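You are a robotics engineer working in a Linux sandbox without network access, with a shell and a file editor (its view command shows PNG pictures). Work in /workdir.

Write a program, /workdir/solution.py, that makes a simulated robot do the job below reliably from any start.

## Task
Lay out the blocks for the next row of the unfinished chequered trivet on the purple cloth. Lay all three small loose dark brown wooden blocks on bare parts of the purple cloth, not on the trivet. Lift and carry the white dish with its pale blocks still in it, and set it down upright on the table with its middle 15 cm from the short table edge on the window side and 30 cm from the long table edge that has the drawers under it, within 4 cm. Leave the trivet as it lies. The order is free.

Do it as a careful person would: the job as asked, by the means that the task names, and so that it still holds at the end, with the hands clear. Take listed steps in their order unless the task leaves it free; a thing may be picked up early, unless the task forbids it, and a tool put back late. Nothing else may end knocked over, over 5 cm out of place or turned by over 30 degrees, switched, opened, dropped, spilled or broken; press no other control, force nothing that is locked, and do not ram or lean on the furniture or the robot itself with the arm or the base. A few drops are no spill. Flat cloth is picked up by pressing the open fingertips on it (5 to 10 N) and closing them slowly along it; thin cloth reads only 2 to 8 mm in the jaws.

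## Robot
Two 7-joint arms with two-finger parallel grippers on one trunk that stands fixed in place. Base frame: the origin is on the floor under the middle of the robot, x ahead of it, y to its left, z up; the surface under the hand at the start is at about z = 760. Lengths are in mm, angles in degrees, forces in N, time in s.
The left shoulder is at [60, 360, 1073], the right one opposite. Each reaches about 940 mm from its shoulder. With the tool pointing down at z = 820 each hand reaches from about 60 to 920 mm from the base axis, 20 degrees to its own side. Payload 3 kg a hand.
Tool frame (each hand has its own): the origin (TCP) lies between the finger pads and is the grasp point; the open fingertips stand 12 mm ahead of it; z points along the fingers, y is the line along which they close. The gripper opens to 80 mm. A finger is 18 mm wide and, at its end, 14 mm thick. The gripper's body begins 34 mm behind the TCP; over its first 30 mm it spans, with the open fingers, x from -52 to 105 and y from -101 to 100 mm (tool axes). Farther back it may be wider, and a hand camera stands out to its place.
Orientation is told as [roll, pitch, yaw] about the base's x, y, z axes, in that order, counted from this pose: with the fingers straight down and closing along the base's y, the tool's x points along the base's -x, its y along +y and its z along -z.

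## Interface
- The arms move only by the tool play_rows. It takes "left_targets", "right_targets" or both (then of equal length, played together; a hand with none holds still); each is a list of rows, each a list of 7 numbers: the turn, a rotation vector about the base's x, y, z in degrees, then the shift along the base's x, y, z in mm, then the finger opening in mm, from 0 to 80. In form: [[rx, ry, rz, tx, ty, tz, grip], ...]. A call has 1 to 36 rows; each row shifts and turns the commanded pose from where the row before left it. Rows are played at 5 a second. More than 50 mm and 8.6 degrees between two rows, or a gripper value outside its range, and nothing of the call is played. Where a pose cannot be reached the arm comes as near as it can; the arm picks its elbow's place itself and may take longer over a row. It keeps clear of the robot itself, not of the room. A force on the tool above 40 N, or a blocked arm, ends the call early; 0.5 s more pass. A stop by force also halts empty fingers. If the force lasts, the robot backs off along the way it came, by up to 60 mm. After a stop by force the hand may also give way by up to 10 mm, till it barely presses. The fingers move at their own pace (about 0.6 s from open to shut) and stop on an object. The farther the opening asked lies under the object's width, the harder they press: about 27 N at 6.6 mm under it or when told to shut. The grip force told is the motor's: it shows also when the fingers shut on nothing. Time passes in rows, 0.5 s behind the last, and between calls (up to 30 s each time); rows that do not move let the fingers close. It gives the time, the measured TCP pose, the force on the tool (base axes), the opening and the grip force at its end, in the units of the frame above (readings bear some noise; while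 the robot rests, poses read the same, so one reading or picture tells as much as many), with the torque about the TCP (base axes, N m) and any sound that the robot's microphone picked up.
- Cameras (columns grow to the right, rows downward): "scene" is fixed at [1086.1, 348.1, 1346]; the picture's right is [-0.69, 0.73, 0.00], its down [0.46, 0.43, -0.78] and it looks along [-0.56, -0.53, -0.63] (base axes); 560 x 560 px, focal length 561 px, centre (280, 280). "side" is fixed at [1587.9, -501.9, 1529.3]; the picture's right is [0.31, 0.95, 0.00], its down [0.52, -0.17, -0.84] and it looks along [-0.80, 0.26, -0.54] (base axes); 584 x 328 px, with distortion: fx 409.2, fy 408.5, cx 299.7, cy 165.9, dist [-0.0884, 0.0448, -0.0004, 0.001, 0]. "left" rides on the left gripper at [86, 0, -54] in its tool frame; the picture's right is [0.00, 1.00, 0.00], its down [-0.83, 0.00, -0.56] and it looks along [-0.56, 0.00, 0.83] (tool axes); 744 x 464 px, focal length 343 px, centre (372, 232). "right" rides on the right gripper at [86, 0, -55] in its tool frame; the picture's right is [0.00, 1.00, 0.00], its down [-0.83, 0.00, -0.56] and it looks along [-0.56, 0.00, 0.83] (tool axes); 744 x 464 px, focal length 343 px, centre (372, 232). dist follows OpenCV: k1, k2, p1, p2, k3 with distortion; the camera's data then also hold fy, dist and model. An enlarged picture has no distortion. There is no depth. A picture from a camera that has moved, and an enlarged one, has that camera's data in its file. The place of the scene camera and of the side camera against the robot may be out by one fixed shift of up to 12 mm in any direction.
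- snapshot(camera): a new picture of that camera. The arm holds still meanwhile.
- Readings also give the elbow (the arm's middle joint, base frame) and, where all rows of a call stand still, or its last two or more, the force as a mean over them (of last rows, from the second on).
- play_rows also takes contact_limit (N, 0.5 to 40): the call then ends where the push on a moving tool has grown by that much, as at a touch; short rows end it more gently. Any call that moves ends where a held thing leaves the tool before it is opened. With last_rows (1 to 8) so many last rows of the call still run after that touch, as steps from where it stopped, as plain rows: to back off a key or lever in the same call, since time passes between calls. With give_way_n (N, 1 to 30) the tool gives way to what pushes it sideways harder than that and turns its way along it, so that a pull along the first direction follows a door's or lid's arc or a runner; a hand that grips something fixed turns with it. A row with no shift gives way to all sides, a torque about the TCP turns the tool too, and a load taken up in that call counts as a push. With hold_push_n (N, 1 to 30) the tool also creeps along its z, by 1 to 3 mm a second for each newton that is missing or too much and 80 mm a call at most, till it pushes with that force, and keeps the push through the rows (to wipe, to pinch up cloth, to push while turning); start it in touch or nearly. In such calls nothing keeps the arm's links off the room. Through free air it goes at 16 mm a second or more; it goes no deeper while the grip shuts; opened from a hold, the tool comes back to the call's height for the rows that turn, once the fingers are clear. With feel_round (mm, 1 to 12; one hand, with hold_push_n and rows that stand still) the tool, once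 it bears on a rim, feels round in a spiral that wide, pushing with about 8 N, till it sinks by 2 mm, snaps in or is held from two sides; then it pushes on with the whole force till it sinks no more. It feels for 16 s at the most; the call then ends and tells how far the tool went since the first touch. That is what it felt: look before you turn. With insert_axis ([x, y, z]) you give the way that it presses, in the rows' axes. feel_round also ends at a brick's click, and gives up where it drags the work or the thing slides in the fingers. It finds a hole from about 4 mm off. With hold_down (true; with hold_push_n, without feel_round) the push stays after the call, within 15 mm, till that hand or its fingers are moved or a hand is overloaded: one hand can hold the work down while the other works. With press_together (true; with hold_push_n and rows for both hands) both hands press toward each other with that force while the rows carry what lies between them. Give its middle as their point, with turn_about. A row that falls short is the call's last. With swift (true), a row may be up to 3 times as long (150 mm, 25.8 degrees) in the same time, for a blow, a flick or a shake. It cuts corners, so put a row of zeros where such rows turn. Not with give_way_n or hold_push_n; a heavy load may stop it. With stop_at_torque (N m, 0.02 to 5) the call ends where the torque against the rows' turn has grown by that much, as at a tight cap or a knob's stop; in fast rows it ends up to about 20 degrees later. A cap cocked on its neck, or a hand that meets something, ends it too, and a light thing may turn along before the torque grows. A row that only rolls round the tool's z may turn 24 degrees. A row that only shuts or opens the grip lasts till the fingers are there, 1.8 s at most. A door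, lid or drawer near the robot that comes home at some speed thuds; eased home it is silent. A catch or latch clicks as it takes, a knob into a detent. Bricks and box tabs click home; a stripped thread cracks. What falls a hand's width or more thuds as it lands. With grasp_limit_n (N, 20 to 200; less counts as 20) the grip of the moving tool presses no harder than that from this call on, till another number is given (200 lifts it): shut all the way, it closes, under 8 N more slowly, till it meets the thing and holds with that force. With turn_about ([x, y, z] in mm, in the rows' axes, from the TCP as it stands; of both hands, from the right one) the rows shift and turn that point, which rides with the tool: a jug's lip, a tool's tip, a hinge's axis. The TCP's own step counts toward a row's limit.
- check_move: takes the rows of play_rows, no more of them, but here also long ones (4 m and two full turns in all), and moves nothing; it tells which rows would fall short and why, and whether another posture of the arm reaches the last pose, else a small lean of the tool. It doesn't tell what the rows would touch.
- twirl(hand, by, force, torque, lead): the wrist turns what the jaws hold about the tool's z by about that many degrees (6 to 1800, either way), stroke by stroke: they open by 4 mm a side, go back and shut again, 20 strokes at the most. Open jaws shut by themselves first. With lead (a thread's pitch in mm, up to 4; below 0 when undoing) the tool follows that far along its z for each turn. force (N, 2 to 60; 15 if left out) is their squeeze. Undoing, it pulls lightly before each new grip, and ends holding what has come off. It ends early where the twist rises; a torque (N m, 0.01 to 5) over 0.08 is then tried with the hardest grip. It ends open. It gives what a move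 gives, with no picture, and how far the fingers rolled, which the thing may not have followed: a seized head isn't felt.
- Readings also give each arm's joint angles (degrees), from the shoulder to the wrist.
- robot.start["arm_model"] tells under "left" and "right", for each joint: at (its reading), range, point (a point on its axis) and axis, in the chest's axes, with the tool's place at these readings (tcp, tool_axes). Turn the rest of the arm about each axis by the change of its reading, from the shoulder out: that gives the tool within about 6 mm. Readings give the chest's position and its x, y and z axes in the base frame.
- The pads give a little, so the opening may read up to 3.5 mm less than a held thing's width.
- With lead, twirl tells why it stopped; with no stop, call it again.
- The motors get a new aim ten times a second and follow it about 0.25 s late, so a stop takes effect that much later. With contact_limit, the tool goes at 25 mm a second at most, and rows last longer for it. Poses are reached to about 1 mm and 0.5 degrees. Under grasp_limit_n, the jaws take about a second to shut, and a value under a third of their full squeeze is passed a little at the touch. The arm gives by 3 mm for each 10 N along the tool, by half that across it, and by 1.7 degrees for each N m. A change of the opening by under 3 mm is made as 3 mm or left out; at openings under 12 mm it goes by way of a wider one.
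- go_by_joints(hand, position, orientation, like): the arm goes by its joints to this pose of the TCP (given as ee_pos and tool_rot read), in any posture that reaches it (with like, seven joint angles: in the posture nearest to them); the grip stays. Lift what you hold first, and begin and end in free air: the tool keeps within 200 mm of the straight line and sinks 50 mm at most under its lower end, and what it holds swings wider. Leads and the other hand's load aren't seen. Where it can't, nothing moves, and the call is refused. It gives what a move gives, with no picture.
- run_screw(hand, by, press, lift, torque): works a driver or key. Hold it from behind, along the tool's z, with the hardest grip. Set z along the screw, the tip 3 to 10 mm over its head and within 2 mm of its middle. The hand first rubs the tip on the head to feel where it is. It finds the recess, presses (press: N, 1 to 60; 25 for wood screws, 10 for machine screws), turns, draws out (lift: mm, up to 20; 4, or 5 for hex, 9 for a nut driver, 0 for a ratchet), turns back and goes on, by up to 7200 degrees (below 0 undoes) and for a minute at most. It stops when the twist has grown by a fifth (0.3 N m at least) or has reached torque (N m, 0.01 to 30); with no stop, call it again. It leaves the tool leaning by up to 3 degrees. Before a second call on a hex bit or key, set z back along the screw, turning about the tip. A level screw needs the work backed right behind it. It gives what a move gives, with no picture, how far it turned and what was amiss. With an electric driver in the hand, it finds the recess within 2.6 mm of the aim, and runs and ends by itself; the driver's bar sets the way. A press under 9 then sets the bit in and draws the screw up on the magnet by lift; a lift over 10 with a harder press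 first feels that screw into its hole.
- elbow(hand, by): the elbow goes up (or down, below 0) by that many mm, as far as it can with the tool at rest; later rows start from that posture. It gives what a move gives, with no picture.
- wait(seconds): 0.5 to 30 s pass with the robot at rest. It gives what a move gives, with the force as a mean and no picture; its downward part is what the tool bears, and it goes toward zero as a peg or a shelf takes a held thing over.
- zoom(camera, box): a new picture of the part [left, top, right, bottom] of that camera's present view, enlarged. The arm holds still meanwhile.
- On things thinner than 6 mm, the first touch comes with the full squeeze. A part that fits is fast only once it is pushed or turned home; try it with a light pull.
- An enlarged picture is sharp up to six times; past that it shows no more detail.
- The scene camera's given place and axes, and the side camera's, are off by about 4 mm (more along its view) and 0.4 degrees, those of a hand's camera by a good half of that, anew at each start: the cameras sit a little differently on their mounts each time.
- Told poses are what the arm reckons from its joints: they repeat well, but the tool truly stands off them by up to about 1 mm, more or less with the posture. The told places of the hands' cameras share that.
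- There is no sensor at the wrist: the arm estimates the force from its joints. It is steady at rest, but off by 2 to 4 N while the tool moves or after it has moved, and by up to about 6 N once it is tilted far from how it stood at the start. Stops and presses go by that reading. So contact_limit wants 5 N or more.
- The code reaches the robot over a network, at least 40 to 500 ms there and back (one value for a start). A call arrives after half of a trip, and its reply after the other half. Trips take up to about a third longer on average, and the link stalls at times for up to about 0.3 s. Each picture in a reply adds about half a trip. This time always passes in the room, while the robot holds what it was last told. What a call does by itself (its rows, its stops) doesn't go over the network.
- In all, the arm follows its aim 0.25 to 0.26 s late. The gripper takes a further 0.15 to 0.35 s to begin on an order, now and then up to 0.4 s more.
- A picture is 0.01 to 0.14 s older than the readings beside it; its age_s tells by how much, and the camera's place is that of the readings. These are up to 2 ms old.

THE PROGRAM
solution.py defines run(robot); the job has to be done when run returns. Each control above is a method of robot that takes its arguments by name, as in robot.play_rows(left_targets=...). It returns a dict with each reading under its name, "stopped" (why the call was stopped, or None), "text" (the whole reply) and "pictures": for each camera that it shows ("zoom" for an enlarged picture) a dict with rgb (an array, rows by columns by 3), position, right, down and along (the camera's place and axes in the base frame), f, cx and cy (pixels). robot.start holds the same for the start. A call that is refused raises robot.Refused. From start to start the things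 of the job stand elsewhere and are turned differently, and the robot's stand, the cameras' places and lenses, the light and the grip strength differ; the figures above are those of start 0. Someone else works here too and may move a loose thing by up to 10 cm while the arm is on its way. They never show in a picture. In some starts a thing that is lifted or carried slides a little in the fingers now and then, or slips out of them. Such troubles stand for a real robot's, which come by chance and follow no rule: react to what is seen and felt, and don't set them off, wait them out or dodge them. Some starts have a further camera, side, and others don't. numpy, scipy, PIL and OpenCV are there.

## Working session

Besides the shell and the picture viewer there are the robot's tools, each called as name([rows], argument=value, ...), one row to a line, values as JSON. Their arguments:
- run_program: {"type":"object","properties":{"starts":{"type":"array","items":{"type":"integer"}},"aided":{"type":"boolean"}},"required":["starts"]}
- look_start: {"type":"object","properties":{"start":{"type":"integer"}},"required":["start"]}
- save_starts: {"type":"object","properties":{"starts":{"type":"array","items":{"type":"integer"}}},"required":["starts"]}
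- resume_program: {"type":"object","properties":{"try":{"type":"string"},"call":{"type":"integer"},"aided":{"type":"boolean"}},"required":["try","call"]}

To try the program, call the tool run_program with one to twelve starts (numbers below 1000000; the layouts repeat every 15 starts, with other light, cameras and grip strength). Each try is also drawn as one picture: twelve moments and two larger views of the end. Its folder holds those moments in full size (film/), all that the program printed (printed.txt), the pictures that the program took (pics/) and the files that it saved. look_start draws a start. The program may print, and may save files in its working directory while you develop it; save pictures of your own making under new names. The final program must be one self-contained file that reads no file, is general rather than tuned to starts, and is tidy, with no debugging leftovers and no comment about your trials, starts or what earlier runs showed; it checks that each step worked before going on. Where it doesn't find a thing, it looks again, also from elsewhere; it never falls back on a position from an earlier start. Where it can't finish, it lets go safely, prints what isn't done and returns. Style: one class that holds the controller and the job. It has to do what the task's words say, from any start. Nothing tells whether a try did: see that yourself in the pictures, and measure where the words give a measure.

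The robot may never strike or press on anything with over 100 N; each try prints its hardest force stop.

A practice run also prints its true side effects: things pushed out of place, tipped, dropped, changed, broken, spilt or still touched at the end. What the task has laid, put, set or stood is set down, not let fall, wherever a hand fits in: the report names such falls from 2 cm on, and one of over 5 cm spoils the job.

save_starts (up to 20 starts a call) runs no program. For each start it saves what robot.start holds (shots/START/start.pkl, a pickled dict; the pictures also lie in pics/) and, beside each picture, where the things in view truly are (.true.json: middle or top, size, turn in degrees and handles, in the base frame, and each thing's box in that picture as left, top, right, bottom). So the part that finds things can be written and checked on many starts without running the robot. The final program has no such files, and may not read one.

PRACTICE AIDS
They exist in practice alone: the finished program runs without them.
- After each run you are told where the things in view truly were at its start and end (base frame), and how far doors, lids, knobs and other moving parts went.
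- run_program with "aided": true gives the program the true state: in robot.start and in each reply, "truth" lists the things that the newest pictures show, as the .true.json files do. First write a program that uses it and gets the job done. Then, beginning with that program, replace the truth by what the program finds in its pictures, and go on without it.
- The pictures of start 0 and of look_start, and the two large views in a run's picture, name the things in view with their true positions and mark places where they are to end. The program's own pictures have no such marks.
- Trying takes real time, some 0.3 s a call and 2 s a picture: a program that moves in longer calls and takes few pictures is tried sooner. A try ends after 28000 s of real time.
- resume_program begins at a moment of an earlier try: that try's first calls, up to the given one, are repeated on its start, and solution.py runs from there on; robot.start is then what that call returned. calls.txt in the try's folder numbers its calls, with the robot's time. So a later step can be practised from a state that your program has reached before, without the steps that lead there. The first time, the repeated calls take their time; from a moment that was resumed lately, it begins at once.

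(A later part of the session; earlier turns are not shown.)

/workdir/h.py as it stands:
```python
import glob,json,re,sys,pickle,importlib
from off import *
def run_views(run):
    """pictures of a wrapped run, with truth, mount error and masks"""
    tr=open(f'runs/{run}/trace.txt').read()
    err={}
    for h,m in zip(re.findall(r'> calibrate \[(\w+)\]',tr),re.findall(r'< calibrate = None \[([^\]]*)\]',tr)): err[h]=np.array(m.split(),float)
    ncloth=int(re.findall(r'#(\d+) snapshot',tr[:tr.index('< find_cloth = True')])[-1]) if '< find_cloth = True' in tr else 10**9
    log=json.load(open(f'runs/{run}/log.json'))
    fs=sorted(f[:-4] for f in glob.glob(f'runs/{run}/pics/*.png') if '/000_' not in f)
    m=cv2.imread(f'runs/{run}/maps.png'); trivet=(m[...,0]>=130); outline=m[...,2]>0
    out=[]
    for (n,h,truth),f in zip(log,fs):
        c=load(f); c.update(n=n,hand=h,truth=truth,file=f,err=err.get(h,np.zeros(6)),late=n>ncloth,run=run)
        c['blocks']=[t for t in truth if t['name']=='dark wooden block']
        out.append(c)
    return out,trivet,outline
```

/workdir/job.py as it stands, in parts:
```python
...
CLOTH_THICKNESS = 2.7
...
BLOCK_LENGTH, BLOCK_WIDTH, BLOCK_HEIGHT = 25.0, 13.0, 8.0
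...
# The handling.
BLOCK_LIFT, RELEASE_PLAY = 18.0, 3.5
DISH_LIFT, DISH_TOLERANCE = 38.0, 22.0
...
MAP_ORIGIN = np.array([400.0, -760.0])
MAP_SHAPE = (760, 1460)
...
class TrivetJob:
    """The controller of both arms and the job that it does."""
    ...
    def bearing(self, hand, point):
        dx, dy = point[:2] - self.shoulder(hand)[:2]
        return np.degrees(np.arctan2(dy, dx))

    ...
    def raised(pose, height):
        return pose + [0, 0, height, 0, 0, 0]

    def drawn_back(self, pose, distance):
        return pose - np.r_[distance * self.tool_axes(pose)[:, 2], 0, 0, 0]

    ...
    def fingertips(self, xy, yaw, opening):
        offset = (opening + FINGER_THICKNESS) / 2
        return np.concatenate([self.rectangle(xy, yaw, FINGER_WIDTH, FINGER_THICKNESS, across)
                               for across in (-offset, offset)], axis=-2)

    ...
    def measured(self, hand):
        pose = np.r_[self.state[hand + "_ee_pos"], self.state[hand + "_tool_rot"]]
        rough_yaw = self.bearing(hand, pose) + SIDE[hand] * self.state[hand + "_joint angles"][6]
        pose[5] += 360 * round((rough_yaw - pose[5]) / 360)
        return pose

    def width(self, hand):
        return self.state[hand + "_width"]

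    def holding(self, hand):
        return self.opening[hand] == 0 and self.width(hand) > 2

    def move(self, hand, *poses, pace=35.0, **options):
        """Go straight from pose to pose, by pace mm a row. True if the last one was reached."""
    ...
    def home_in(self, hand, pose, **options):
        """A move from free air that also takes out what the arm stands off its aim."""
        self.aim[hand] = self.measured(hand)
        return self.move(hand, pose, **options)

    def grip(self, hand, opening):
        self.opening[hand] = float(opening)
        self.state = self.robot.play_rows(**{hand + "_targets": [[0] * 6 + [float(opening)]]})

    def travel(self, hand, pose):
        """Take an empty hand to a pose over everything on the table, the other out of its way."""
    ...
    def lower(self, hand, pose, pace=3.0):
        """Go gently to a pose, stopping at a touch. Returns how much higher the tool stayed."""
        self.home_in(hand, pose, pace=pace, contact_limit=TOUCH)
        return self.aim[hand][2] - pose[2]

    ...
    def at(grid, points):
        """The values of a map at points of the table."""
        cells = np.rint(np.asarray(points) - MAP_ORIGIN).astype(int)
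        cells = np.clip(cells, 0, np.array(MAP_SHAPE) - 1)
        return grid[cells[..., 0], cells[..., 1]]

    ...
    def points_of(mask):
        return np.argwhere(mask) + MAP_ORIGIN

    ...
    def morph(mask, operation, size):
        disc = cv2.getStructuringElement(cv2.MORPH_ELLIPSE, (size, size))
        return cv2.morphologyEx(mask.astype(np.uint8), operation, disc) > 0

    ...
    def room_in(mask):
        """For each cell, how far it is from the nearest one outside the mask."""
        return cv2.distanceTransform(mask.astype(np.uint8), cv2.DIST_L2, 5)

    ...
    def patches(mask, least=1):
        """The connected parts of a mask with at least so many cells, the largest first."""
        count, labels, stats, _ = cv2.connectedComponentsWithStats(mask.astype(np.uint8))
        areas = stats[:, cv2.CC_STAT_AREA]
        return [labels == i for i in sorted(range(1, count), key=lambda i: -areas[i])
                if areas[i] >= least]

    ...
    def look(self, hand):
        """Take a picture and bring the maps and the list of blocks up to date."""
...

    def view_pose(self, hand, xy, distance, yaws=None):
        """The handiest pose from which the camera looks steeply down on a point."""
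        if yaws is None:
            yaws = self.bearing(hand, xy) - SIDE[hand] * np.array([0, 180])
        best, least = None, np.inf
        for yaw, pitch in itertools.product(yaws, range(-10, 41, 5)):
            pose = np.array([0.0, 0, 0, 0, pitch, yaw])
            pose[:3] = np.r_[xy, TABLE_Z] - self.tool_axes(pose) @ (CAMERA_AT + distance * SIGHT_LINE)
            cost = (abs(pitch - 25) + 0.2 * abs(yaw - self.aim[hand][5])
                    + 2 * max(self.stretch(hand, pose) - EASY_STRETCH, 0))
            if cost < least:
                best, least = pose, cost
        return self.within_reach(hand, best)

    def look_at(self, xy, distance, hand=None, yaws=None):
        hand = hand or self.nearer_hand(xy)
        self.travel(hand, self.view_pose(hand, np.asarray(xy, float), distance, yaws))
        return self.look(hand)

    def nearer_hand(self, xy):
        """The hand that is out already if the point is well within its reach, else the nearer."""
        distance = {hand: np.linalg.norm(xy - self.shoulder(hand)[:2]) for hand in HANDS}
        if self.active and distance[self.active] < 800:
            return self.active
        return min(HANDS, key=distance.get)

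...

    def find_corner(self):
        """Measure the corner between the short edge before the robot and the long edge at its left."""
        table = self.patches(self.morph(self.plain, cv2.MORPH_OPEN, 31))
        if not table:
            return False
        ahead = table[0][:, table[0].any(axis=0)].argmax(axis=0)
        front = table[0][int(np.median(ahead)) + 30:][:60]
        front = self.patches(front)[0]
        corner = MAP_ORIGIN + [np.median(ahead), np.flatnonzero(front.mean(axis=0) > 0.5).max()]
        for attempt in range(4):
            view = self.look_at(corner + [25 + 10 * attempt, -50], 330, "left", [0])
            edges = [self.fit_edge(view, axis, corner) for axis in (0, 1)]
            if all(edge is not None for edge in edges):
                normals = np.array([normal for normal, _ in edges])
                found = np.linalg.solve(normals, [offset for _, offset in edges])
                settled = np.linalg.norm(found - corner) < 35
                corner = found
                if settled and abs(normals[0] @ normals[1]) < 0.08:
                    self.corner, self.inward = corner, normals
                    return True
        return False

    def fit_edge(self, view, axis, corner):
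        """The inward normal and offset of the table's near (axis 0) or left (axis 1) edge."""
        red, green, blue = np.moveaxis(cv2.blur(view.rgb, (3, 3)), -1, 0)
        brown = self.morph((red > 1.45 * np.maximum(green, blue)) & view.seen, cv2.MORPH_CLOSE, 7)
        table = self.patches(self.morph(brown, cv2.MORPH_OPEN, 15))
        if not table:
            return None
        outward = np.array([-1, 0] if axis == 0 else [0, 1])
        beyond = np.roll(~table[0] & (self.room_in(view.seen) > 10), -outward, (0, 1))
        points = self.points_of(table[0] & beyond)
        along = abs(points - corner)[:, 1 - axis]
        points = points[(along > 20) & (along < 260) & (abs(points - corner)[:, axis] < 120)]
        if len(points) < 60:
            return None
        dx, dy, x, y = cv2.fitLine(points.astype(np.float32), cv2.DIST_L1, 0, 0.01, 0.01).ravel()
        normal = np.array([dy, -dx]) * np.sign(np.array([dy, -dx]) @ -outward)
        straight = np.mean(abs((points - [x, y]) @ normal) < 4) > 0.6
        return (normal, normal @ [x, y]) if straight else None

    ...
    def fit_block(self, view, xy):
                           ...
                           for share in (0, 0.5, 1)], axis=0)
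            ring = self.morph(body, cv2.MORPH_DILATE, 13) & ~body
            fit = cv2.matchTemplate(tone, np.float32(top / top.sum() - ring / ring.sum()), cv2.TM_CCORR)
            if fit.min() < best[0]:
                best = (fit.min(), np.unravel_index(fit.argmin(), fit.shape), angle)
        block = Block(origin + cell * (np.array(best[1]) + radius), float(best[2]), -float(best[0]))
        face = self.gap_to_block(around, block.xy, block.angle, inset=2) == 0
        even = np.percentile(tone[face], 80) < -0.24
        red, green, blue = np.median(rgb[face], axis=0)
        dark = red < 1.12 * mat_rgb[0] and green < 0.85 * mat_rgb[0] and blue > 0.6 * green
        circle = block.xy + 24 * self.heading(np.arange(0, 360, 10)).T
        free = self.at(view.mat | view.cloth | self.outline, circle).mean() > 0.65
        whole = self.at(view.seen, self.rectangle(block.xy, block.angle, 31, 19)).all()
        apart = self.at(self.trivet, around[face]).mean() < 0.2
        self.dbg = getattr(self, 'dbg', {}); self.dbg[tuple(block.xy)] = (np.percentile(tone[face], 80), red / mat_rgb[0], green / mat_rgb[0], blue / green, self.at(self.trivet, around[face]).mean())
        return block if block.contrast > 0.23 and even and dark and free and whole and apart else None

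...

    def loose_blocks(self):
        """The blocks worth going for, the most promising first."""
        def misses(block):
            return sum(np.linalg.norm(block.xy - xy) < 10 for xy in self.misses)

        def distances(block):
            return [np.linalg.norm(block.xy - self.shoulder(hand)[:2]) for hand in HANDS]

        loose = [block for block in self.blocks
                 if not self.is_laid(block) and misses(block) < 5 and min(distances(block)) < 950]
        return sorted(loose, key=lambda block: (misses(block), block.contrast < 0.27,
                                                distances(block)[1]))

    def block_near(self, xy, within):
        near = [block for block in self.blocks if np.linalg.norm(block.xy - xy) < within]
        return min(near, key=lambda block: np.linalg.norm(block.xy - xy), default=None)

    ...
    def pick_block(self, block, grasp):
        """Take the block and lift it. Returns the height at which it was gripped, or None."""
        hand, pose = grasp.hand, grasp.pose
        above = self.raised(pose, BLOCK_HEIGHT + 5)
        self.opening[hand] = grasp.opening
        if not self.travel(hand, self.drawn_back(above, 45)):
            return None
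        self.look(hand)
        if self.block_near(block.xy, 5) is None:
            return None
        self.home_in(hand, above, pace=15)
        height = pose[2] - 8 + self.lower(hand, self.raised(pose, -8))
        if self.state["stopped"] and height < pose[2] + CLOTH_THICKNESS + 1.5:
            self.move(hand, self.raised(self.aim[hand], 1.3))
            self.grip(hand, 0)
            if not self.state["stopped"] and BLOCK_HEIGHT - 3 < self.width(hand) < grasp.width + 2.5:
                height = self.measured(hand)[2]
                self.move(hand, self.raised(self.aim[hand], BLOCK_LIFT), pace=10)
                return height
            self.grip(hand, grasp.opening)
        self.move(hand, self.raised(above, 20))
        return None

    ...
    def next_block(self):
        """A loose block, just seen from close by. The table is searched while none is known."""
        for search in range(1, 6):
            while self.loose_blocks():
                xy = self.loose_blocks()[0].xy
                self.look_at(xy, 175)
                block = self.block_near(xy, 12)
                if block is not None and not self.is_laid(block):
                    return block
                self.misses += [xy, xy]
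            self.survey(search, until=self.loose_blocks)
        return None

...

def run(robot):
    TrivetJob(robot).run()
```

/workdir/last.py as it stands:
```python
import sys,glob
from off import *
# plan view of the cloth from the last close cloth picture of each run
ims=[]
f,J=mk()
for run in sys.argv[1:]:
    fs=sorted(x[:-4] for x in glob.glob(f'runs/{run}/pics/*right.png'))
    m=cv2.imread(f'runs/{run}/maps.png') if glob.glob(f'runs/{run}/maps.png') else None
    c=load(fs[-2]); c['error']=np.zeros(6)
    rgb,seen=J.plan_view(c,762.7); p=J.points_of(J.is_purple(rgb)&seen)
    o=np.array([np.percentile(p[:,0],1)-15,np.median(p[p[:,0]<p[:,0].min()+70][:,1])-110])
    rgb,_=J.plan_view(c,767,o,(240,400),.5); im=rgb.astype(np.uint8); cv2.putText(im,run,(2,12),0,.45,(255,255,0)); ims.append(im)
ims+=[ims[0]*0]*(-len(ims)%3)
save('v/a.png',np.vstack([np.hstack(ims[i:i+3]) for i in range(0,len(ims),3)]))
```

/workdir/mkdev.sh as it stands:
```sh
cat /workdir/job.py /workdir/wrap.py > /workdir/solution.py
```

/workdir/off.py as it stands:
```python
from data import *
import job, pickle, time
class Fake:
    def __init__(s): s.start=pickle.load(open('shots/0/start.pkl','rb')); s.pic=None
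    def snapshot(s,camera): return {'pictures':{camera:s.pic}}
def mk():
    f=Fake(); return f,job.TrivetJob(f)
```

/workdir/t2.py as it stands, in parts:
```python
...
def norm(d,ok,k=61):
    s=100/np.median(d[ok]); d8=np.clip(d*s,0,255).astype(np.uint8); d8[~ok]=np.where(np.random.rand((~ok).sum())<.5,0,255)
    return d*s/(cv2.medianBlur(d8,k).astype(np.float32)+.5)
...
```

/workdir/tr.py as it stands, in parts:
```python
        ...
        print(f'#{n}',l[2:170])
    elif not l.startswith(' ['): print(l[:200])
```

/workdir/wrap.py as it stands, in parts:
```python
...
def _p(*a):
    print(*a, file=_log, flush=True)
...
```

View /workdir/v/a.png

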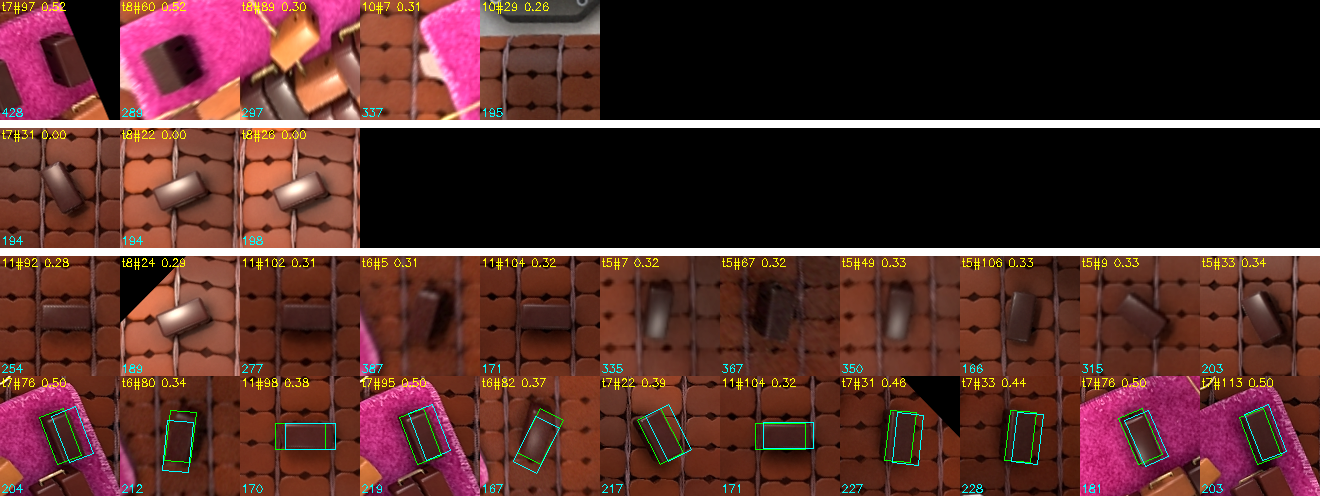

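```bash
cd /workdir; cat > ed.py <<'E'
class Ed:
    def __init__(s,f='job.py'): s.f=f; s.s=open(f).read()
    def rep(s,a,b):
        assert s.s.count(a)==1,(s.s.count(a),a)
        s.s=s.s.replace(a,b)
    def between(s,a,b,new):
        i=s.s.index(a); j=s.s.index(b,i); s.s=s.s[:i]+new+s.s[j:]
    def save(s): open(s.f,'w').write(s.s)
E
python - <<'E'
from ed import Ed
e=Ed()
e.rep("self.width(hand) > 2","self.width(hand) > 0.9")
e.rep("""        red, green, blue = np.median(rgb[face], axis=0)
        dark = red < 1.12 * mat_rgb[0] and green < 0.85 * mat_rgb[0] and blue > 0.6 * green
""","""        red, green, blue = np.percentile(rgb[face], 20, axis=0)
        dark = red < 1.1 * mat_rgb[0] and green < 0.75 * mat_rgb[0] and blue > 0.7 * green
""")
e.between("    def find_corner(self):","    def fit_edge(self",'''    def find_corner(self):
        """Measure the corner between the short edge before the robot and the long edge at its left."""
        table = self.patches(self.morph(self.plain, cv2.MORPH_OPEN, 31))
        if not table:
            return False
        corner = self.rough_corner(table[0])
        for attempt in range(5):
            view = self.look_at(corner + [25 + 5 * attempt, -50], 330, "left", [0])
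            red, green, blue = np.moveaxis(cv2.blur(view.rgb, (3, 3)), -1, 0)
            brown = self.morph((red > 1.4 * np.maximum(green, blue)) & view.seen, cv2.MORPH_CLOSE, 9)
            table = self.patches(self.morph(brown, cv2.MORPH_OPEN, 15), 10000)
            if not table:
                return False
            aimed, corner = corner, self.rough_corner(table[0])
            edges = [self.fit_edge(table[0], view.seen, axis, corner) for axis in (0, 1)]
            if np.linalg.norm(corner - aimed) < 35 and None not in edges:
                normals, offsets = map(np.array, zip(*edges))
                if abs(normals[0] @ normals[1]) < 0.08:
                    self.corner, self.inward = np.linalg.solve(normals, offsets), normals
                    return True
        return False

    def rough_corner(self, table):
        """The near left corner of as much of the table as a mask shows."""
        front = int(np.median(table[:, table.any(axis=0)].argmax(axis=0)))
        strip = self.patches(table[front + 15:front + 75])
        return MAP_ORIGIN + [front, np.argwhere(strip[0])[:, 1].max() if strip else MAP_SHAPE[1] / 2]

''')
e.between("    def fit_edge(self","        along = abs(points",'''    def fit_edge(self, table, seen, axis, corner):
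        """The inward normal and offset of the table's near (axis 0) or left (axis 1) edge."""
        outward = np.array([-1, 0] if axis == 0 else [0, 1])
        beyond = np.roll(~table & (self.room_in(seen) > 10), -outward, (0, 1))
        points = self.points_of(table & beyond)
''')
e.rep('''        def misses(block):
            return sum(np.linalg.norm(block.xy - xy) < 10 for xy in self.misses)

''','')
e.rep("and misses(block) < 5 and","and self.misses_at(block.xy) < 6 and")
e.rep("(misses(block), block.contrast","(self.misses_at(block.xy), block.contrast")
e.rep("    def loose_blocks(self):",'''    def misses_at(self, xy):
        return sum(np.linalg.norm(xy - other) < 10 for other in self.misses)

    def loose_blocks(self):''')
e.rep("if self.block_near(block.xy, 5) is None:","if self.block_near(block.xy, 7) is None and self.misses_at(block.xy) < 2:")
e.rep("                self.look_at(xy, 175)\n","                self.look_at(xy, 175, twist=(0, 0, 35, 35, -35, -35)[self.misses_at(xy)])\n")
e.between("    def view_pose(self","        best, least = None",'''    def view_pose(self, hand, xy, distance, yaws):
        """The handiest pose from which the camera looks steeply down on a point."""
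''')
e.between("    def look_at(self","    def nearer_hand",'''    def look_at(self, xy, distance, hand=None, yaws=None, twist=0):
        """Look at a point of the table: with one of the yaws, or else twisted off the arm's line."""
        hand = hand or self.nearer_hand(xy)
        if yaws is None:
            yaws = self.yaws(hand, xy, self.bearing(hand, xy) + twist, 180)
        self.travel(hand, self.view_pose(hand, xy, distance, yaws))
        return self.look(hand)

''')
e.rep("BLOCK_LIFT, RELEASE_PLAY = 18.0, 3.5","BLOCK_LIFT, RELEASE_PLAY = 18.0, 3.0")
e.save()
e=Ed('wrap.py')
e.rep("def run(robot):",'''_sb, _sd = TrivetJob.set_block_down, TrivetJob.set_dish_down
def _sb2(self, hand, pose):
    self.robot.snapshot(camera=hand); _p('INHAND', self.robot.n, hand, *self.measured(hand)); _sb(self, hand, pose)
def _sd2(self, hand, pose):
    self.robot.snapshot(camera=hand); _p('INHANDDISH', self.robot.n, hand, *self.measured(hand)); _sd(self, hand, pose)
TrivetJob.set_block_down, TrivetJob.set_dish_down = _sb2, _sd2
def run(robot):''')
e.save()
E
sed -i "s/elif not l.startswith(' \[')/elif not l.startswith((' [','INHAND'))/" tr.py; sh mkdev.sh
```

```text
(no output)
```

run_program(starts=[12,13,14], aided=true)

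```text
start 12: the program ran to its end; ended at 375 s after 158 calls; force stops 0; side effects: none; picture: runs/012_start12/film.png
truly, at the start (base frame, mm): dark wooden block middle [915.0, 166.0, 764.0], turned 171.0 degrees; microfibre cloth middle [850.0, -45.0, 761.0], its own corners [[910.0, 65.0, 762.0], [727.0, -11.0, 762.0], [789.0, -157.0, 762.0], [974.0, -76.0, 762.0]], 100% lying open; dark wooden block middle [797.0, 97.0, 764.0], turned -30.0 degrees; dark wooden block middle [790.0, 156.0, 764.0], turned 38.0 degrees; white dish middle [750.0, -420.0, 772.0], turned 180.0 degrees; bamboo mat top [1300.0, -211.0, 760.0], turned 180.0 degrees; line spool middle [686.0, -269.0, 771.0], turned 180.0 degrees; threading needle middle [690.0, -143.0, 761.0], turned -80.0 degrees; spool line middle [745.0, -283.0, 764.0]; pale wooden block middle [716.0, -397.0, 768.0], turned -33.0 degrees; pale wooden block middle [747.0, -394.0, 776.0], turned 7.0 degrees; pale wooden block middle [753.0, -388.0, 768.0], turned -68.0 degrees; pale wooden block middle [740.0, -397.0, 768.0], turned -69.0 degrees; pale wooden block middle [741.0, -418.0, 776.0], turned 32.0 degrees; working line middle [732.0, -68.0, 762.0]; pale wooden block middle [736.0, -426.0, 768.0], turned -69.0 degrees
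truly, at the end (base frame, mm): dark wooden block middle [749.0, -24.0, 770.0], turned -157.0 degrees; microfibre cloth middle [850.0, -45.0, 761.0], its own corners [[910.0, 65.0, 762.0], [727.0, -12.0, 762.0], [789.0, -157.0, 762.0], [974.0, -76.0, 762.0]], 100% lying open; dark wooden block middle [797.0, -119.0, 767.0], turned 23.0 degrees; dark wooden block middle [780.0, -99.0, 767.0], turned 113.0 degrees; white dish middle [706.0, 126.0, 772.0], turned -178.0 degrees; rubber stamp middle [615.0, -550.0, 797.0], turned 180.0 degrees; ink pad middle [750.0, -570.0, 768.0], turned -90.0 degrees; line spool middle [686.0, -269.0, 771.0], turned 180.0 degrees
truly, parts that move: block pair turns from 0 (shut) to 16 (open) degrees: -0.1 at the start, -0.1 to -0 on the way, -0.1 at the end; block pair turns from 0 (shut) to 16 (open) degrees: -0.1 at the start, -0.1 to -0 on the way, -0 at the end; block pair turns from 0 (shut) to 16 (open) degrees: -1.5 at the start, -1.5 to -1.5 on the way, -1.5 at the end; block pair turns from 0 (shut) to 16 (open) degrees: 0 at the start, 0 to 0.1 on the way, 0.1 at the end; block pair turns from 0 (shut) to 16 (open) degrees: 0.1 at the start, 0.1 to 0.1 on the way, 0.1 at the end; block pair turns from 0 (shut) to 16 (open) degrees: 0.1 at the start, 0.1 to 0.1 on the way, 0.1 at the end; block pair turns from 0 (shut) to 16 (open) degrees: 0 at the start, 0 to 0.1 on the way, 0.1 at the end; block pair turns from 0 (shut) to 16 (open) degrees: -0.1 at the start, -0.1 to -0 on the way, -0.1 at the end
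Done: the blocks lie on the cloth and the dish stands at its place.

start 13: the program ran to its end; ended at 276 s after 116 calls; force stops 1, the hardest at 40 N; side effects: none; picture: runs/012_start13/film.png
truly, at the start (base frame, mm): dark wooden block middle [661.0, 47.0, 764.0], turned -29.0 degrees; microfibre cloth middle [850.0, -45.0, 761.0], its own corners [[910.0, 65.0, 762.0], [727.0, -11.0, 762.0], [789.0, -157.0, 762.0], [974.0, -76.0, 762.0]], 100% lying open; dark wooden block middle [725.0, 83.0, 764.0], turned 108.0 degrees; dark wooden block middle [622.0, 106.0, 764.0], turned -169.0 degrees; white dish middle [750.0, -420.0, 772.0], turned 180.0 degrees; bamboo mat top [1300.0, -211.0, 760.0], turned 180.0 degrees; line spool middle [686.0, -269.0, 771.0], turned 180.0 degrees; threading needle middle [690.0, -143.0, 761.0], turned -80.0 degrees; spool line middle [745.0, -283.0, 764.0]; pale wooden block middle [716.0, -397.0, 768.0], turned -33.0 degrees; pale wooden block middle [747.0, -394.0, 776.0], turned 7.0 degrees; pale wooden block middle [740.0, -397.0, 768.0], turned -69.0 degrees; pale wooden block middle [753.0, -388.0, 768.0], turned -68.0 degrees; pale wooden block middle [741.0, -418.0, 776.0], turned 32.0 degrees; pale wooden block middle [736.0, -426.0, 768.0], turned -69.0 degrees; pale wooden block middle [751.0, -423.0, 768.0], turned -66.0 degrees
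truly, at the end (base frame, mm): dark wooden block middle [795.0, -122.0, 767.0], turned 23.0 degrees; microfibre cloth middle [850.0, -45.0, 761.0], its own corners [[910.0, 65.0, 762.0], [727.0, -11.0, 762.0], [789.0, -157.0, 762.0], [974.0, -76.0, 762.0]], 100% lying open; dark wooden block middle [749.0, -17.0, 768.0], turned 23.0 degrees; dark wooden block middle [779.0, -101.0, 767.0], turned 114.0 degrees; white dish middle [708.0, 129.0, 772.0], turned -177.0 degrees; bamboo mat top [1300.0, -211.0, 760.0], turned 180.0 degrees; rubber stamp middle [615.0, -550.0, 797.0], turned 180.0 degrees; ink pad middle [750.0, -570.0, 768.0], turned -90.0 degrees; line spool middle [686.0, -269.0, 771.0], turned 180.0 degrees
truly, parts that move: block pair turns from 0 (shut) to 16 (open) degrees: -1.5 at the start, -1.5 to -1.5 on the way, -1.5 at the end; block pair turns from 0 (shut) to 16 (open) degrees: 0 at the start, 0 to 0.1 on the way, 0.1 at the end; block pair turns from 0 (shut) to 16 (open) degrees: -0.1 at the start, -0.1 to -0 on the way, -0 at the end; block pair turns from 0 (shut) to 16 (open) degrees: 0.1 at the start, 0.1 to 0.1 on the way, 0.1 at the end; block pair turns from 0 (shut) to 16 (open) degrees: 0.1 at the start, 0.1 to 0.1 on the way, 0.1 at the end; block pair turns from 0 (shut) to 16 (open) degrees: 0 at the start, 0 to 0 on the way, 0 at the end; block pair turns from 0 (shut) to 16 (open) degrees: -0.1 at the start, -0.1 to -0 on the way, -0 at the end; block pair turns from 0 (shut) to 16 (open) degrees: -0.1 at the start, -0.1 to -0 on the way, -0 at the end
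Done: the blocks lie on the cloth and the dish stands at its place.

start 14: the program ran to its end; ended at 303 s after 117 calls; force stops 0; side effects: none; picture: runs/012_start14/film.png
truly, at the start (base frame, mm): dark wooden block middle [830.0, 148.0, 764.0], turned 64.0 degrees; microfibre cloth middle [850.0, 5.0, 761.0], its own corners [[910.0, 115.0, 762.0], [727.0, 39.0, 762.0], [789.0, -107.0, 762.0], [974.0, -26.0, 762.0]], 100% lying open; dark wooden block middle [653.0, 150.0, 764.0], turned 32.0 degrees; dark wooden block middle [627.0, 196.0, 764.0], turned 131.0 degrees; white dish middle [750.0, -370.0, 772.0], turned 180.0 degrees; bamboo mat top [1300.0, -160.0, 760.0], turned -180.0 degrees; line spool middle [686.0, -218.0, 771.0], turned 180.0 degrees; spool line middle [745.0, -233.0, 764.0]; pale wooden block middle [717.0, -347.0, 768.0], turned -32.0 degrees; pale wooden block middle [748.0, -344.0, 776.0], turned 8.0 degrees; pale wooden block middle [740.0, -347.0, 768.0], turned -69.0 degrees; pale wooden block middle [753.0, -337.0, 768.0], turned -68.0 degrees; pale wooden block middle [741.0, -367.0, 776.0], turned 32.0 degrees; threading needle middle [690.0, -92.0, 761.0], turned -80.0 degrees; pale wooden block middle [736.0, -375.0, 768.0], turned -69.0 degrees; pale wooden block middle [761.0, -376.0, 776.0], turned 15.0 degrees
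truly, at the end (base frame, mm): dark wooden block middle [754.0, 32.0, 767.0], turned 23.0 degrees; microfibre cloth middle [850.0, 5.0, 761.0], its own corners [[910.0, 115.0, 762.0], [727.0, 39.0, 762.0], [788.0, -106.0, 762.0], [974.0, -26.0, 762.0]], 100% lying open; dark wooden block middle [800.0, -73.0, 767.0], turned 23.0 degrees; dark wooden block middle [780.0, -48.0, 767.0], turned 114.0 degrees; white dish middle [702.0, 166.0, 772.0], turned 174.0 degrees; rubber stamp middle [615.0, -500.0, 797.0], turned -180.0 degrees; ink pad middle [750.0, -520.0, 768.0], turned -90.0 degrees
truly, parts that move: block pair turns from 0 (shut) to 16 (open) degrees: -0.1 at the start, -0.1 to -0.1 on the way, -0.1 at the end; block pair turns from 0 (shut) to 16 (open) degrees: -0.1 at the start, -0.1 to -0 on the way, -0 at the end; block pair turns from 0 (shut) to 16 (open) degrees: -1.5 at the start, -1.5 to -1.5 on the way, -1.5 at the end; block pair turns from 0 (shut) to 16 (open) degrees: -0.1 at the start, -0.1 to -0 on the way, -0 at the end; block pair turns from 0 (shut) to 16 (open) degrees: 0 at the start, 0 to 0.1 on the way, 0.1 at the end; block pair turns from 0 (shut) to 16 (open) degrees: 0.1 at the start, 0.1 to 0.1 on the way, 0.1 at the end; block pair turns from 0 (shut) to 16 (open) degrees: -0.1 at the start, -0.1 to -0 on the way, -0 at the end; block pair turns from 0 (shut) to 16 (open) degrees: -0.8 at the start, -0.8 to -0.8 on the way, -0.8 at the end
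Done: the blocks lie on the cloth and the dish stands at its place.
```

```bash
cd /workdir; F='calibrate\|find_corner = T\|^# >\|choose_spot = None\|lay_blocks = 0\|move_dish = True'; python tr.py 012_start12 | grep -v "$F"; python tr.py 012_start13 | grep -v "$F" | grep -i 'stop\|None\|False';  python tr.py 012_start13 2 | grep -B4 -A4 'passed its limit' | cut -c1-140; cat > inh.py <<'E'
from h import *
ims=[]
for run in sys.argv[1:]:
    V,_,_=run_views(run); tr=open(f'runs/{run}/trace.txt').read()
    for n in re.findall(r'INHAND (\d+)',tr):
        c=[c for c in V if c['n']==int(n)][0]; im=c['rgb'][290:464,292:452].copy(); im=cv2.resize(im,None,fx=1.6,fy=1.6); cv2.putText(im,f"{run[-2:]}#{n}",(2,12),0,.45,(255,255,0)); ims.append(im)
ims+=[ims[0]*0]*(-len(ims)%6)
save('v/a.png',np.vstack([np.hstack(ims[i:i+6]) for i in range(0,len(ims),6)]))
E
python inh.py 012_start12 012_start13 012_start14
```

```text
truth (915,166 y171) (797,97 y-30) (790,156 y38) (750,-420 y180)
#45 plan_transfer = [G(left,[796.7 96.2 772 0 0 -30 ],o27,c1), [690 40 772 0 0 -37.2]]
#52 pick_block = 773.3
   #54 t126.1 truth changed: (690,41,782 y-37 t0)
   #59 t133.2 truth changed: (690,40,764 y-38 t0)
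#64 plan_transfer = [G(right,[691.1 39 772 0 0 -36 ],o27,c3), [ 798 -120 772 0 0 23.2]]
#71 pick_block = 773.6
   #73 t167.7 truth changed: (797,-120,782 y23 t0)
   #78 t174.2 truth changed: (797,-119,767 y23 t2)
#81 plan_transfer = [G(left,[789.4 155.9 772 0 0 39 ],o27,c3), [680 60 772 0 0 28.8]]
#88 pick_block = 773.2
   #90 t198.7 truth changed: (680,60,782 y29 t0)
   #95 t207.1 truth changed: (680,61,764 y29 t0)
#100 plan_transfer = [G(right,[680.8 58.8 772 0 0 27 ],o27,c0), [ 780 -100 772 0 0 113.2]]
#107 pick_block = 773.3
   #109 t239.3 truth changed: (781,-100,782 y113 t0)
   #114 t248.4 truth changed: (780,-99,767 y113 t6)
#119 plan_transfer = [G(left,[ 914 165.8 775 0 39 -189 ],o27,c29), [ 750 -18 775 0 39 -156.8]]
#126 pick_block = 776.1
   #128 t287.1 truth changed: (750,-17,780 y-157 t0)
   #135 t307.2 truth changed: (749,-24,770 y-157 t90)
#137 plan_dish = [right, [ 672.4 -408.3 781.8 -22 0 80 ], [629.8 133.5 781.8 -22 0 80 ]]
#144 pick_dish = True
   #146 t337.1 truth changed: (705,123,809 y-178 t1)
   #152 t351.3 truth changed: (706,126,772 y-178 t0)
#81 t181.2 left n8 [724.6, 80.9, 772.3] [0.0, 0.1, -72.0] w27.0 F[0.4, 1.6, 1.3] M[-0.24, 0.14, -0.03] stopped in row 7 (left hand): the force on the tool passed its limit at 40 N (the readings are from after the stop); the commanded pose is now the measured one
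#78 t176.9 left n29 [725.1, 80.0, 829.5] [0.2, -0.2, -72.2] w27.0 F[0.2, 1.3, 0.1] M[-0.22, 0.01, -0.02]
#78 > look [left]
< look = view [B([723.7 83.2],108,0.40), B([ 778.6 -102.1],114,0.53), B([ 795 -122.5],24,0.51)]
#80 t179.3 left n4 [724.0, 80.9, 784.0] [0.1, -0.1, -72.2] w27.0 F[0.9, 1.9, 0.7] M[-0.36, 0.17, 0.16]
#81 t181.2 left n8 [724.6, 80.9, 772.3] [0.0, 0.1, -72.0] w27.0 F[0.4, 1.6, 1.3] M[-0.24, 0.14, -0.03] stopped in row 7 (left hand): the for
#82 t182.0 left n1 [724.6, 80.8, 773.3] [0.0, 0.1, -72.0] w27.0 F[-0.1, 1.3, 0.4] M[-0.21, 0.02, 0.02]
#83 t183.2 left n1 [724.6, 80.8, 773.4] [0.0, 0.1, -72.0] w12.0 F[-0.2, 1.2, 0.3] M[-0.21, 0.03, 0.01]
#84 t184.3 left n2 [724.6, 80.8, 791.8] [0.0, 0.1, -72.0] w12.0 F[0.7, 2.3, 1.0] M[-0.31, 0.07, -0.02]
#84 pick_block = 773.4
```

View /workdir/v/a.png

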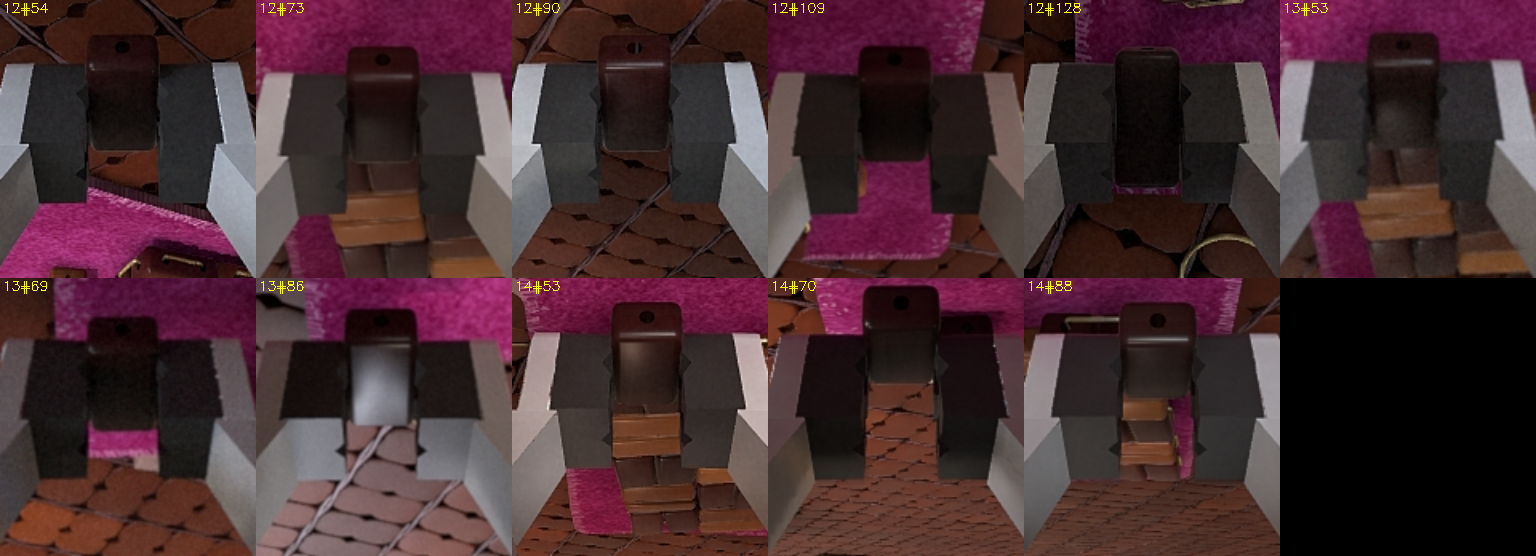

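```bash
cd /workdir; python tr.py 012_start12 2 | sed -n '/#119 plan_transfer/,/#135 lay/p' | grep -v '> look' | cut -c1-150; grep 'set_block_down \[' runs/012_start12/trace.txt | tail -1; python last.py 012_start12 012_start13 012_start14
```

```text
#119 plan_transfer = [G(left,[ 914 165.8 775 0 39 -189 ],o27,c29), [ 750 -18 775 0 39 -156.8]]
> pick_block [B([914.  165.8],171,0.38), G(left,[ 914.   165.8  775.     0.    39.  -189. ],o27,c29)]
#120 t273.4 left n4 [888.1, 171.5, 822.5] [0.1, 39.1, 171.2] w27.4 F[0.2, 0.7, 1.1] M[-0.25, 0.23, 0.1]
< look = view [B([915.4 165.3],171,0.37), B([ 780.3 -100.7],114,0.52), B([ 797.6 -120.4],24,0.54)]
#122 t275.4 left n3 [913.5, 165.7, 788.3] [0.0, 38.7, 170.6] w27.4 F[-1.5, 0.5, 1.4] M[-0.31, -0.03, -0.03]
#123 t277.6 left n9 [914.5, 166.3, 775.2] [-0.3, 39.1, 170.9] w27.4 F[0.5, 1.5, 2.2] M[-0.44, 0.19, 0.14] stopped in row 8 (left hand): the force on t
#124 t278.4 left n1 [914.5, 166.4, 776.0] [-0.3, 39.1, 170.8] w27.4 F[1.2, 1.1, 0.5] M[-0.39, 0.17, 0.09]
#125 t279.6 left n1 [914.6, 166.4, 776.1] [-0.3, 39.1, 170.8] w12.2 F[1.3, 1.1, 0.8] M[-0.39, 0.19, 0.09]
#126 t280.6 left n2 [914.2, 165.9, 793.4] [-0.3, 39.0, 170.8] w12.2 F[1.0, -0.3, -0.6] M[-0.1, 0.19, 0.03]
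#126 pick_block = 776.1
#127 t287.1 left n29 [749.8, -17.4, 794.0] [0.2, 39.1, -156.8] w12.0 F[-0.3, 1.7, -0.4] M[-0.31, -0.01, 0.04]
#127 carry_block = True
   #128 t287.1 truth changed: (750,-17,780 y-157 t0)
#129 t289.4 left n7 [750.5, -18.3, 780.5] [0.0, 39.0, -156.6] w12.0 F[0.2, 1.5, 3.8] M[0.03, 0.07, 0.03]
#130 t290.7 left n1 [749.8, -18.5, 779.5] [0.0, 39.0, -156.6] w18.9 F[-0.5, 3.1, -0.3] M[-0.08, 0.0, -0.01]
#131 t291.9 left n3 [749.8, -17.9, 813.8] [-0.1, 39.0, -156.7] w18.9 F[-0.5, 0.0, -0.4] M[-0.14, -0.02, -0.09]
#132 t299.7 left n36 [508.5, 384.4, 976.4] [0.0, 9.6, -39.2] w18.9 F[0.6, -0.2, -1.1] M[-0.05, 0.06, -0.07]
#133 t302.6 left n11 [428.8, 519.0, 998.1] [-0.5, -0.2, -0.3] w18.9 F[2.0, -0.9, 1.0] M[0.03, 0.09, -0.21]
#134 t307.2 right n20 [773.3, -81.1, 891.6] [0.0, 0.1, 21.6] w19.3 F[2.5, -1.1, 0.5] M[0.13, 0.18, 0.08]
   #135 t307.2 truth changed: (749,-24,770 y-157 t90)
< look = view [B([750.9 -24.3],12,0.38), B([779.6 -99.6],114,0.53), B([ 797.8 -119.6],24,0.53)]
#135 choose_spot = None
#135 lay_blocks = 0
> set_block_down [left, [ 750.   -18.   779.6    0.    39.  -156.8]]
```

View /workdir/v/a.png

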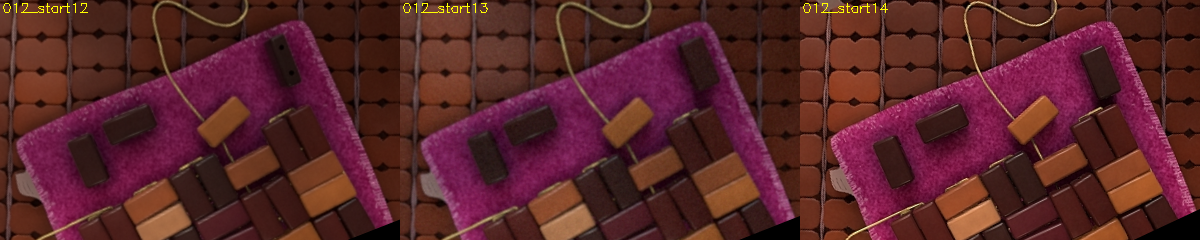

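```bash
cd /workdir; cat > sd.py <<'E'
import re,glob,sys,numpy as np
for run in sorted(sum([glob.glob('runs/'+a) for a in sys.argv[1:]],[])):
    L=open(run+'/trace.txt').read().splitlines(); out=[]
    def P(l):
        m=re.search(r'\[([^\]]*)\] \[([^\]]*)\] w([\d.]+) F\[([^\]]*)\]',l); return [np.array(m.group(i).split(','),float) for i in (1,2,3,4)]
    for i,l in enumerate(L):
        if l.startswith('> set_block_down'):
            a=np.array(re.search(r'\[([-\d. ]+)\]\]',l).group(1).split(),float)
            j=[k for k in range(i,len(L)) if ' F[' in L[k]][:2]; b=[k for k in range(i) if ' F[' in L[k]][-1]
            p,q,r=P(L[b]),P(L[j[0]]),P(L[j[1]])
            out.append('p%3.0f dz%+.1f dF%+.1f sink%+.1f%s'%(a[4],q[0][2]-a[2],q[3][2]-p[3][2],r[0][2]-q[0][2],'!' if 'stopped' in L[j[0]] else ''))
    print(run[5:],' | '.join(out))
E
python sd.py '01[012]_*'
```

```text
010_start5 p  0 dz+0.6 dF+0.0 sink+0.0 | p  0 dz-0.5 dF+3.2 sink-0.1 | p 44 dz+0.1 dF+1.6 sink-0.1 | p  0 dz+0.0 dF-0.2 sink+0.0
010_start6 p  0 dz-0.2 dF+1.1 sink-0.1 | p  0 dz-0.8 dF+1.1 sink+0.2 | p  0 dz-0.2 dF+0.1 sink+0.0 | p  0 dz+0.4 dF+0.1 sink+0.0 | p 33 dz+0.2 dF+1.1 sink-0.1
010_start7 p -8 dz-0.8 dF+2.2 sink-0.1 | p  0 dz+0.6 dF+1.5 sink+0.3 | p 33 dz+0.0 dF-0.4 sink-0.4
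011_start10 p -8 dz-0.7 dF+1.9 sink-0.1 | p  0 dz+0.6 dF+0.7 sink+0.0 | p  0 dz+0.2 dF+0.6 sink-0.1
011_start11 p  0 dz+0.2 dF+1.9 sink-0.3 | p-21 dz-0.3 dF+2.2 sink-0.1 | p 44 dz+0.0 dF+0.2 sink+0.0 | p  0 dz+0.2 dF+1.6 sink+0.2
011_start8 p -8 dz+0.1 dF+1.1 sink+0.1 | p 25 dz-0.1 dF+1.2 sink-0.1 | p -8 dz+0.2 dF+1.4 sink+0.1
011_start9 p  0 dz-1.0 dF-1.0 sink-0.1 | p  0 dz+0.0 dF-0.2 sink+0.0 | p  0 dz+0.0 dF+0.8 sink+0.0
012_start12 p  0 dz+0.4 dF+2.2 sink+0.0 | p  0 dz-1.1 dF+1.9 sink+0.2 | p  0 dz+0.5 dF+2.3 sink+0.1 | p  0 dz-0.3 dF+1.1 sink+0.1 | p 39 dz+0.9 dF+4.2 sink-1.0
012_start13 p  0 dz+0.1 dF+1.8 sink+0.0 | p  0 dz-0.4 dF-0.3 sink+0.2 | p  0 dz+0.4 dF+0.6 sink-0.1
012_start14 p -8 dz-0.3 dF-0.2 sink-0.3 | p-15 dz+0.6 dF+0.9 sink-0.6 | p-15 dz-0.2 dF+2.3 sink+0.4
```

```bash
cd /workdir; python - <<'E'
from ed import Ed
e=Ed()
e.between("    def pick_block(self","    def carry_block",'''    def pick_block(self, block, grasp):
        """Take the block and lift it. Returns the height at which it was gripped, or None."""
        hand = grasp.hand
        tips = self.fingertips(grasp.pose[:2], grasp.pose[5], grasp.opening)
        pose = self.raised(grasp.pose, 1.5 + CLOTH_THICKNESS * self.at(self.outline, tips).any())
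        above = self.raised(pose, BLOCK_HEIGHT + 4)
        self.opening[hand] = grasp.opening
        if not self.travel(hand, self.drawn_back(above, 45)):
            return None
        self.look(hand)
        if self.block_near(block.xy, 7) is None and self.misses_at(block.xy) < 2:
            return None
        self.home_in(hand, above, pace=15)
        if self.lower(hand, pose) < 2.5:
            if self.state["stopped"]:
                self.move(hand, self.raised(self.aim[hand], 1.3))
            self.grip(hand, 0)
            if not self.state["stopped"] and BLOCK_HEIGHT - 3 < self.width(hand) < grasp.width + 2.5:
                height = self.measured(hand)[2]
                self.move(hand, self.raised(self.aim[hand], BLOCK_LIFT), pace=10)
                return height
            self.grip(hand, grasp.opening)
        self.move(hand, self.raised(above, 20))
        return None

''')
e.rep("height + rise + 0.8,","height + rise + RELEASE_HEIGHT,")
e.rep("BLOCK_LIFT, RELEASE_PLAY = 18.0, 3.0","BLOCK_LIFT, RELEASE_HEIGHT, RELEASE_PLAY = 18.0, 2.8, 3.0")
e.rep("pace=3.0):","pace=2.5):")
e.rep("self.lower(hand, pose, pace=2.5) > 0.3","self.lower(hand, pose) > 0.3")
e.save()
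E
sh mkdev.sh
```

```text
(no output)
```

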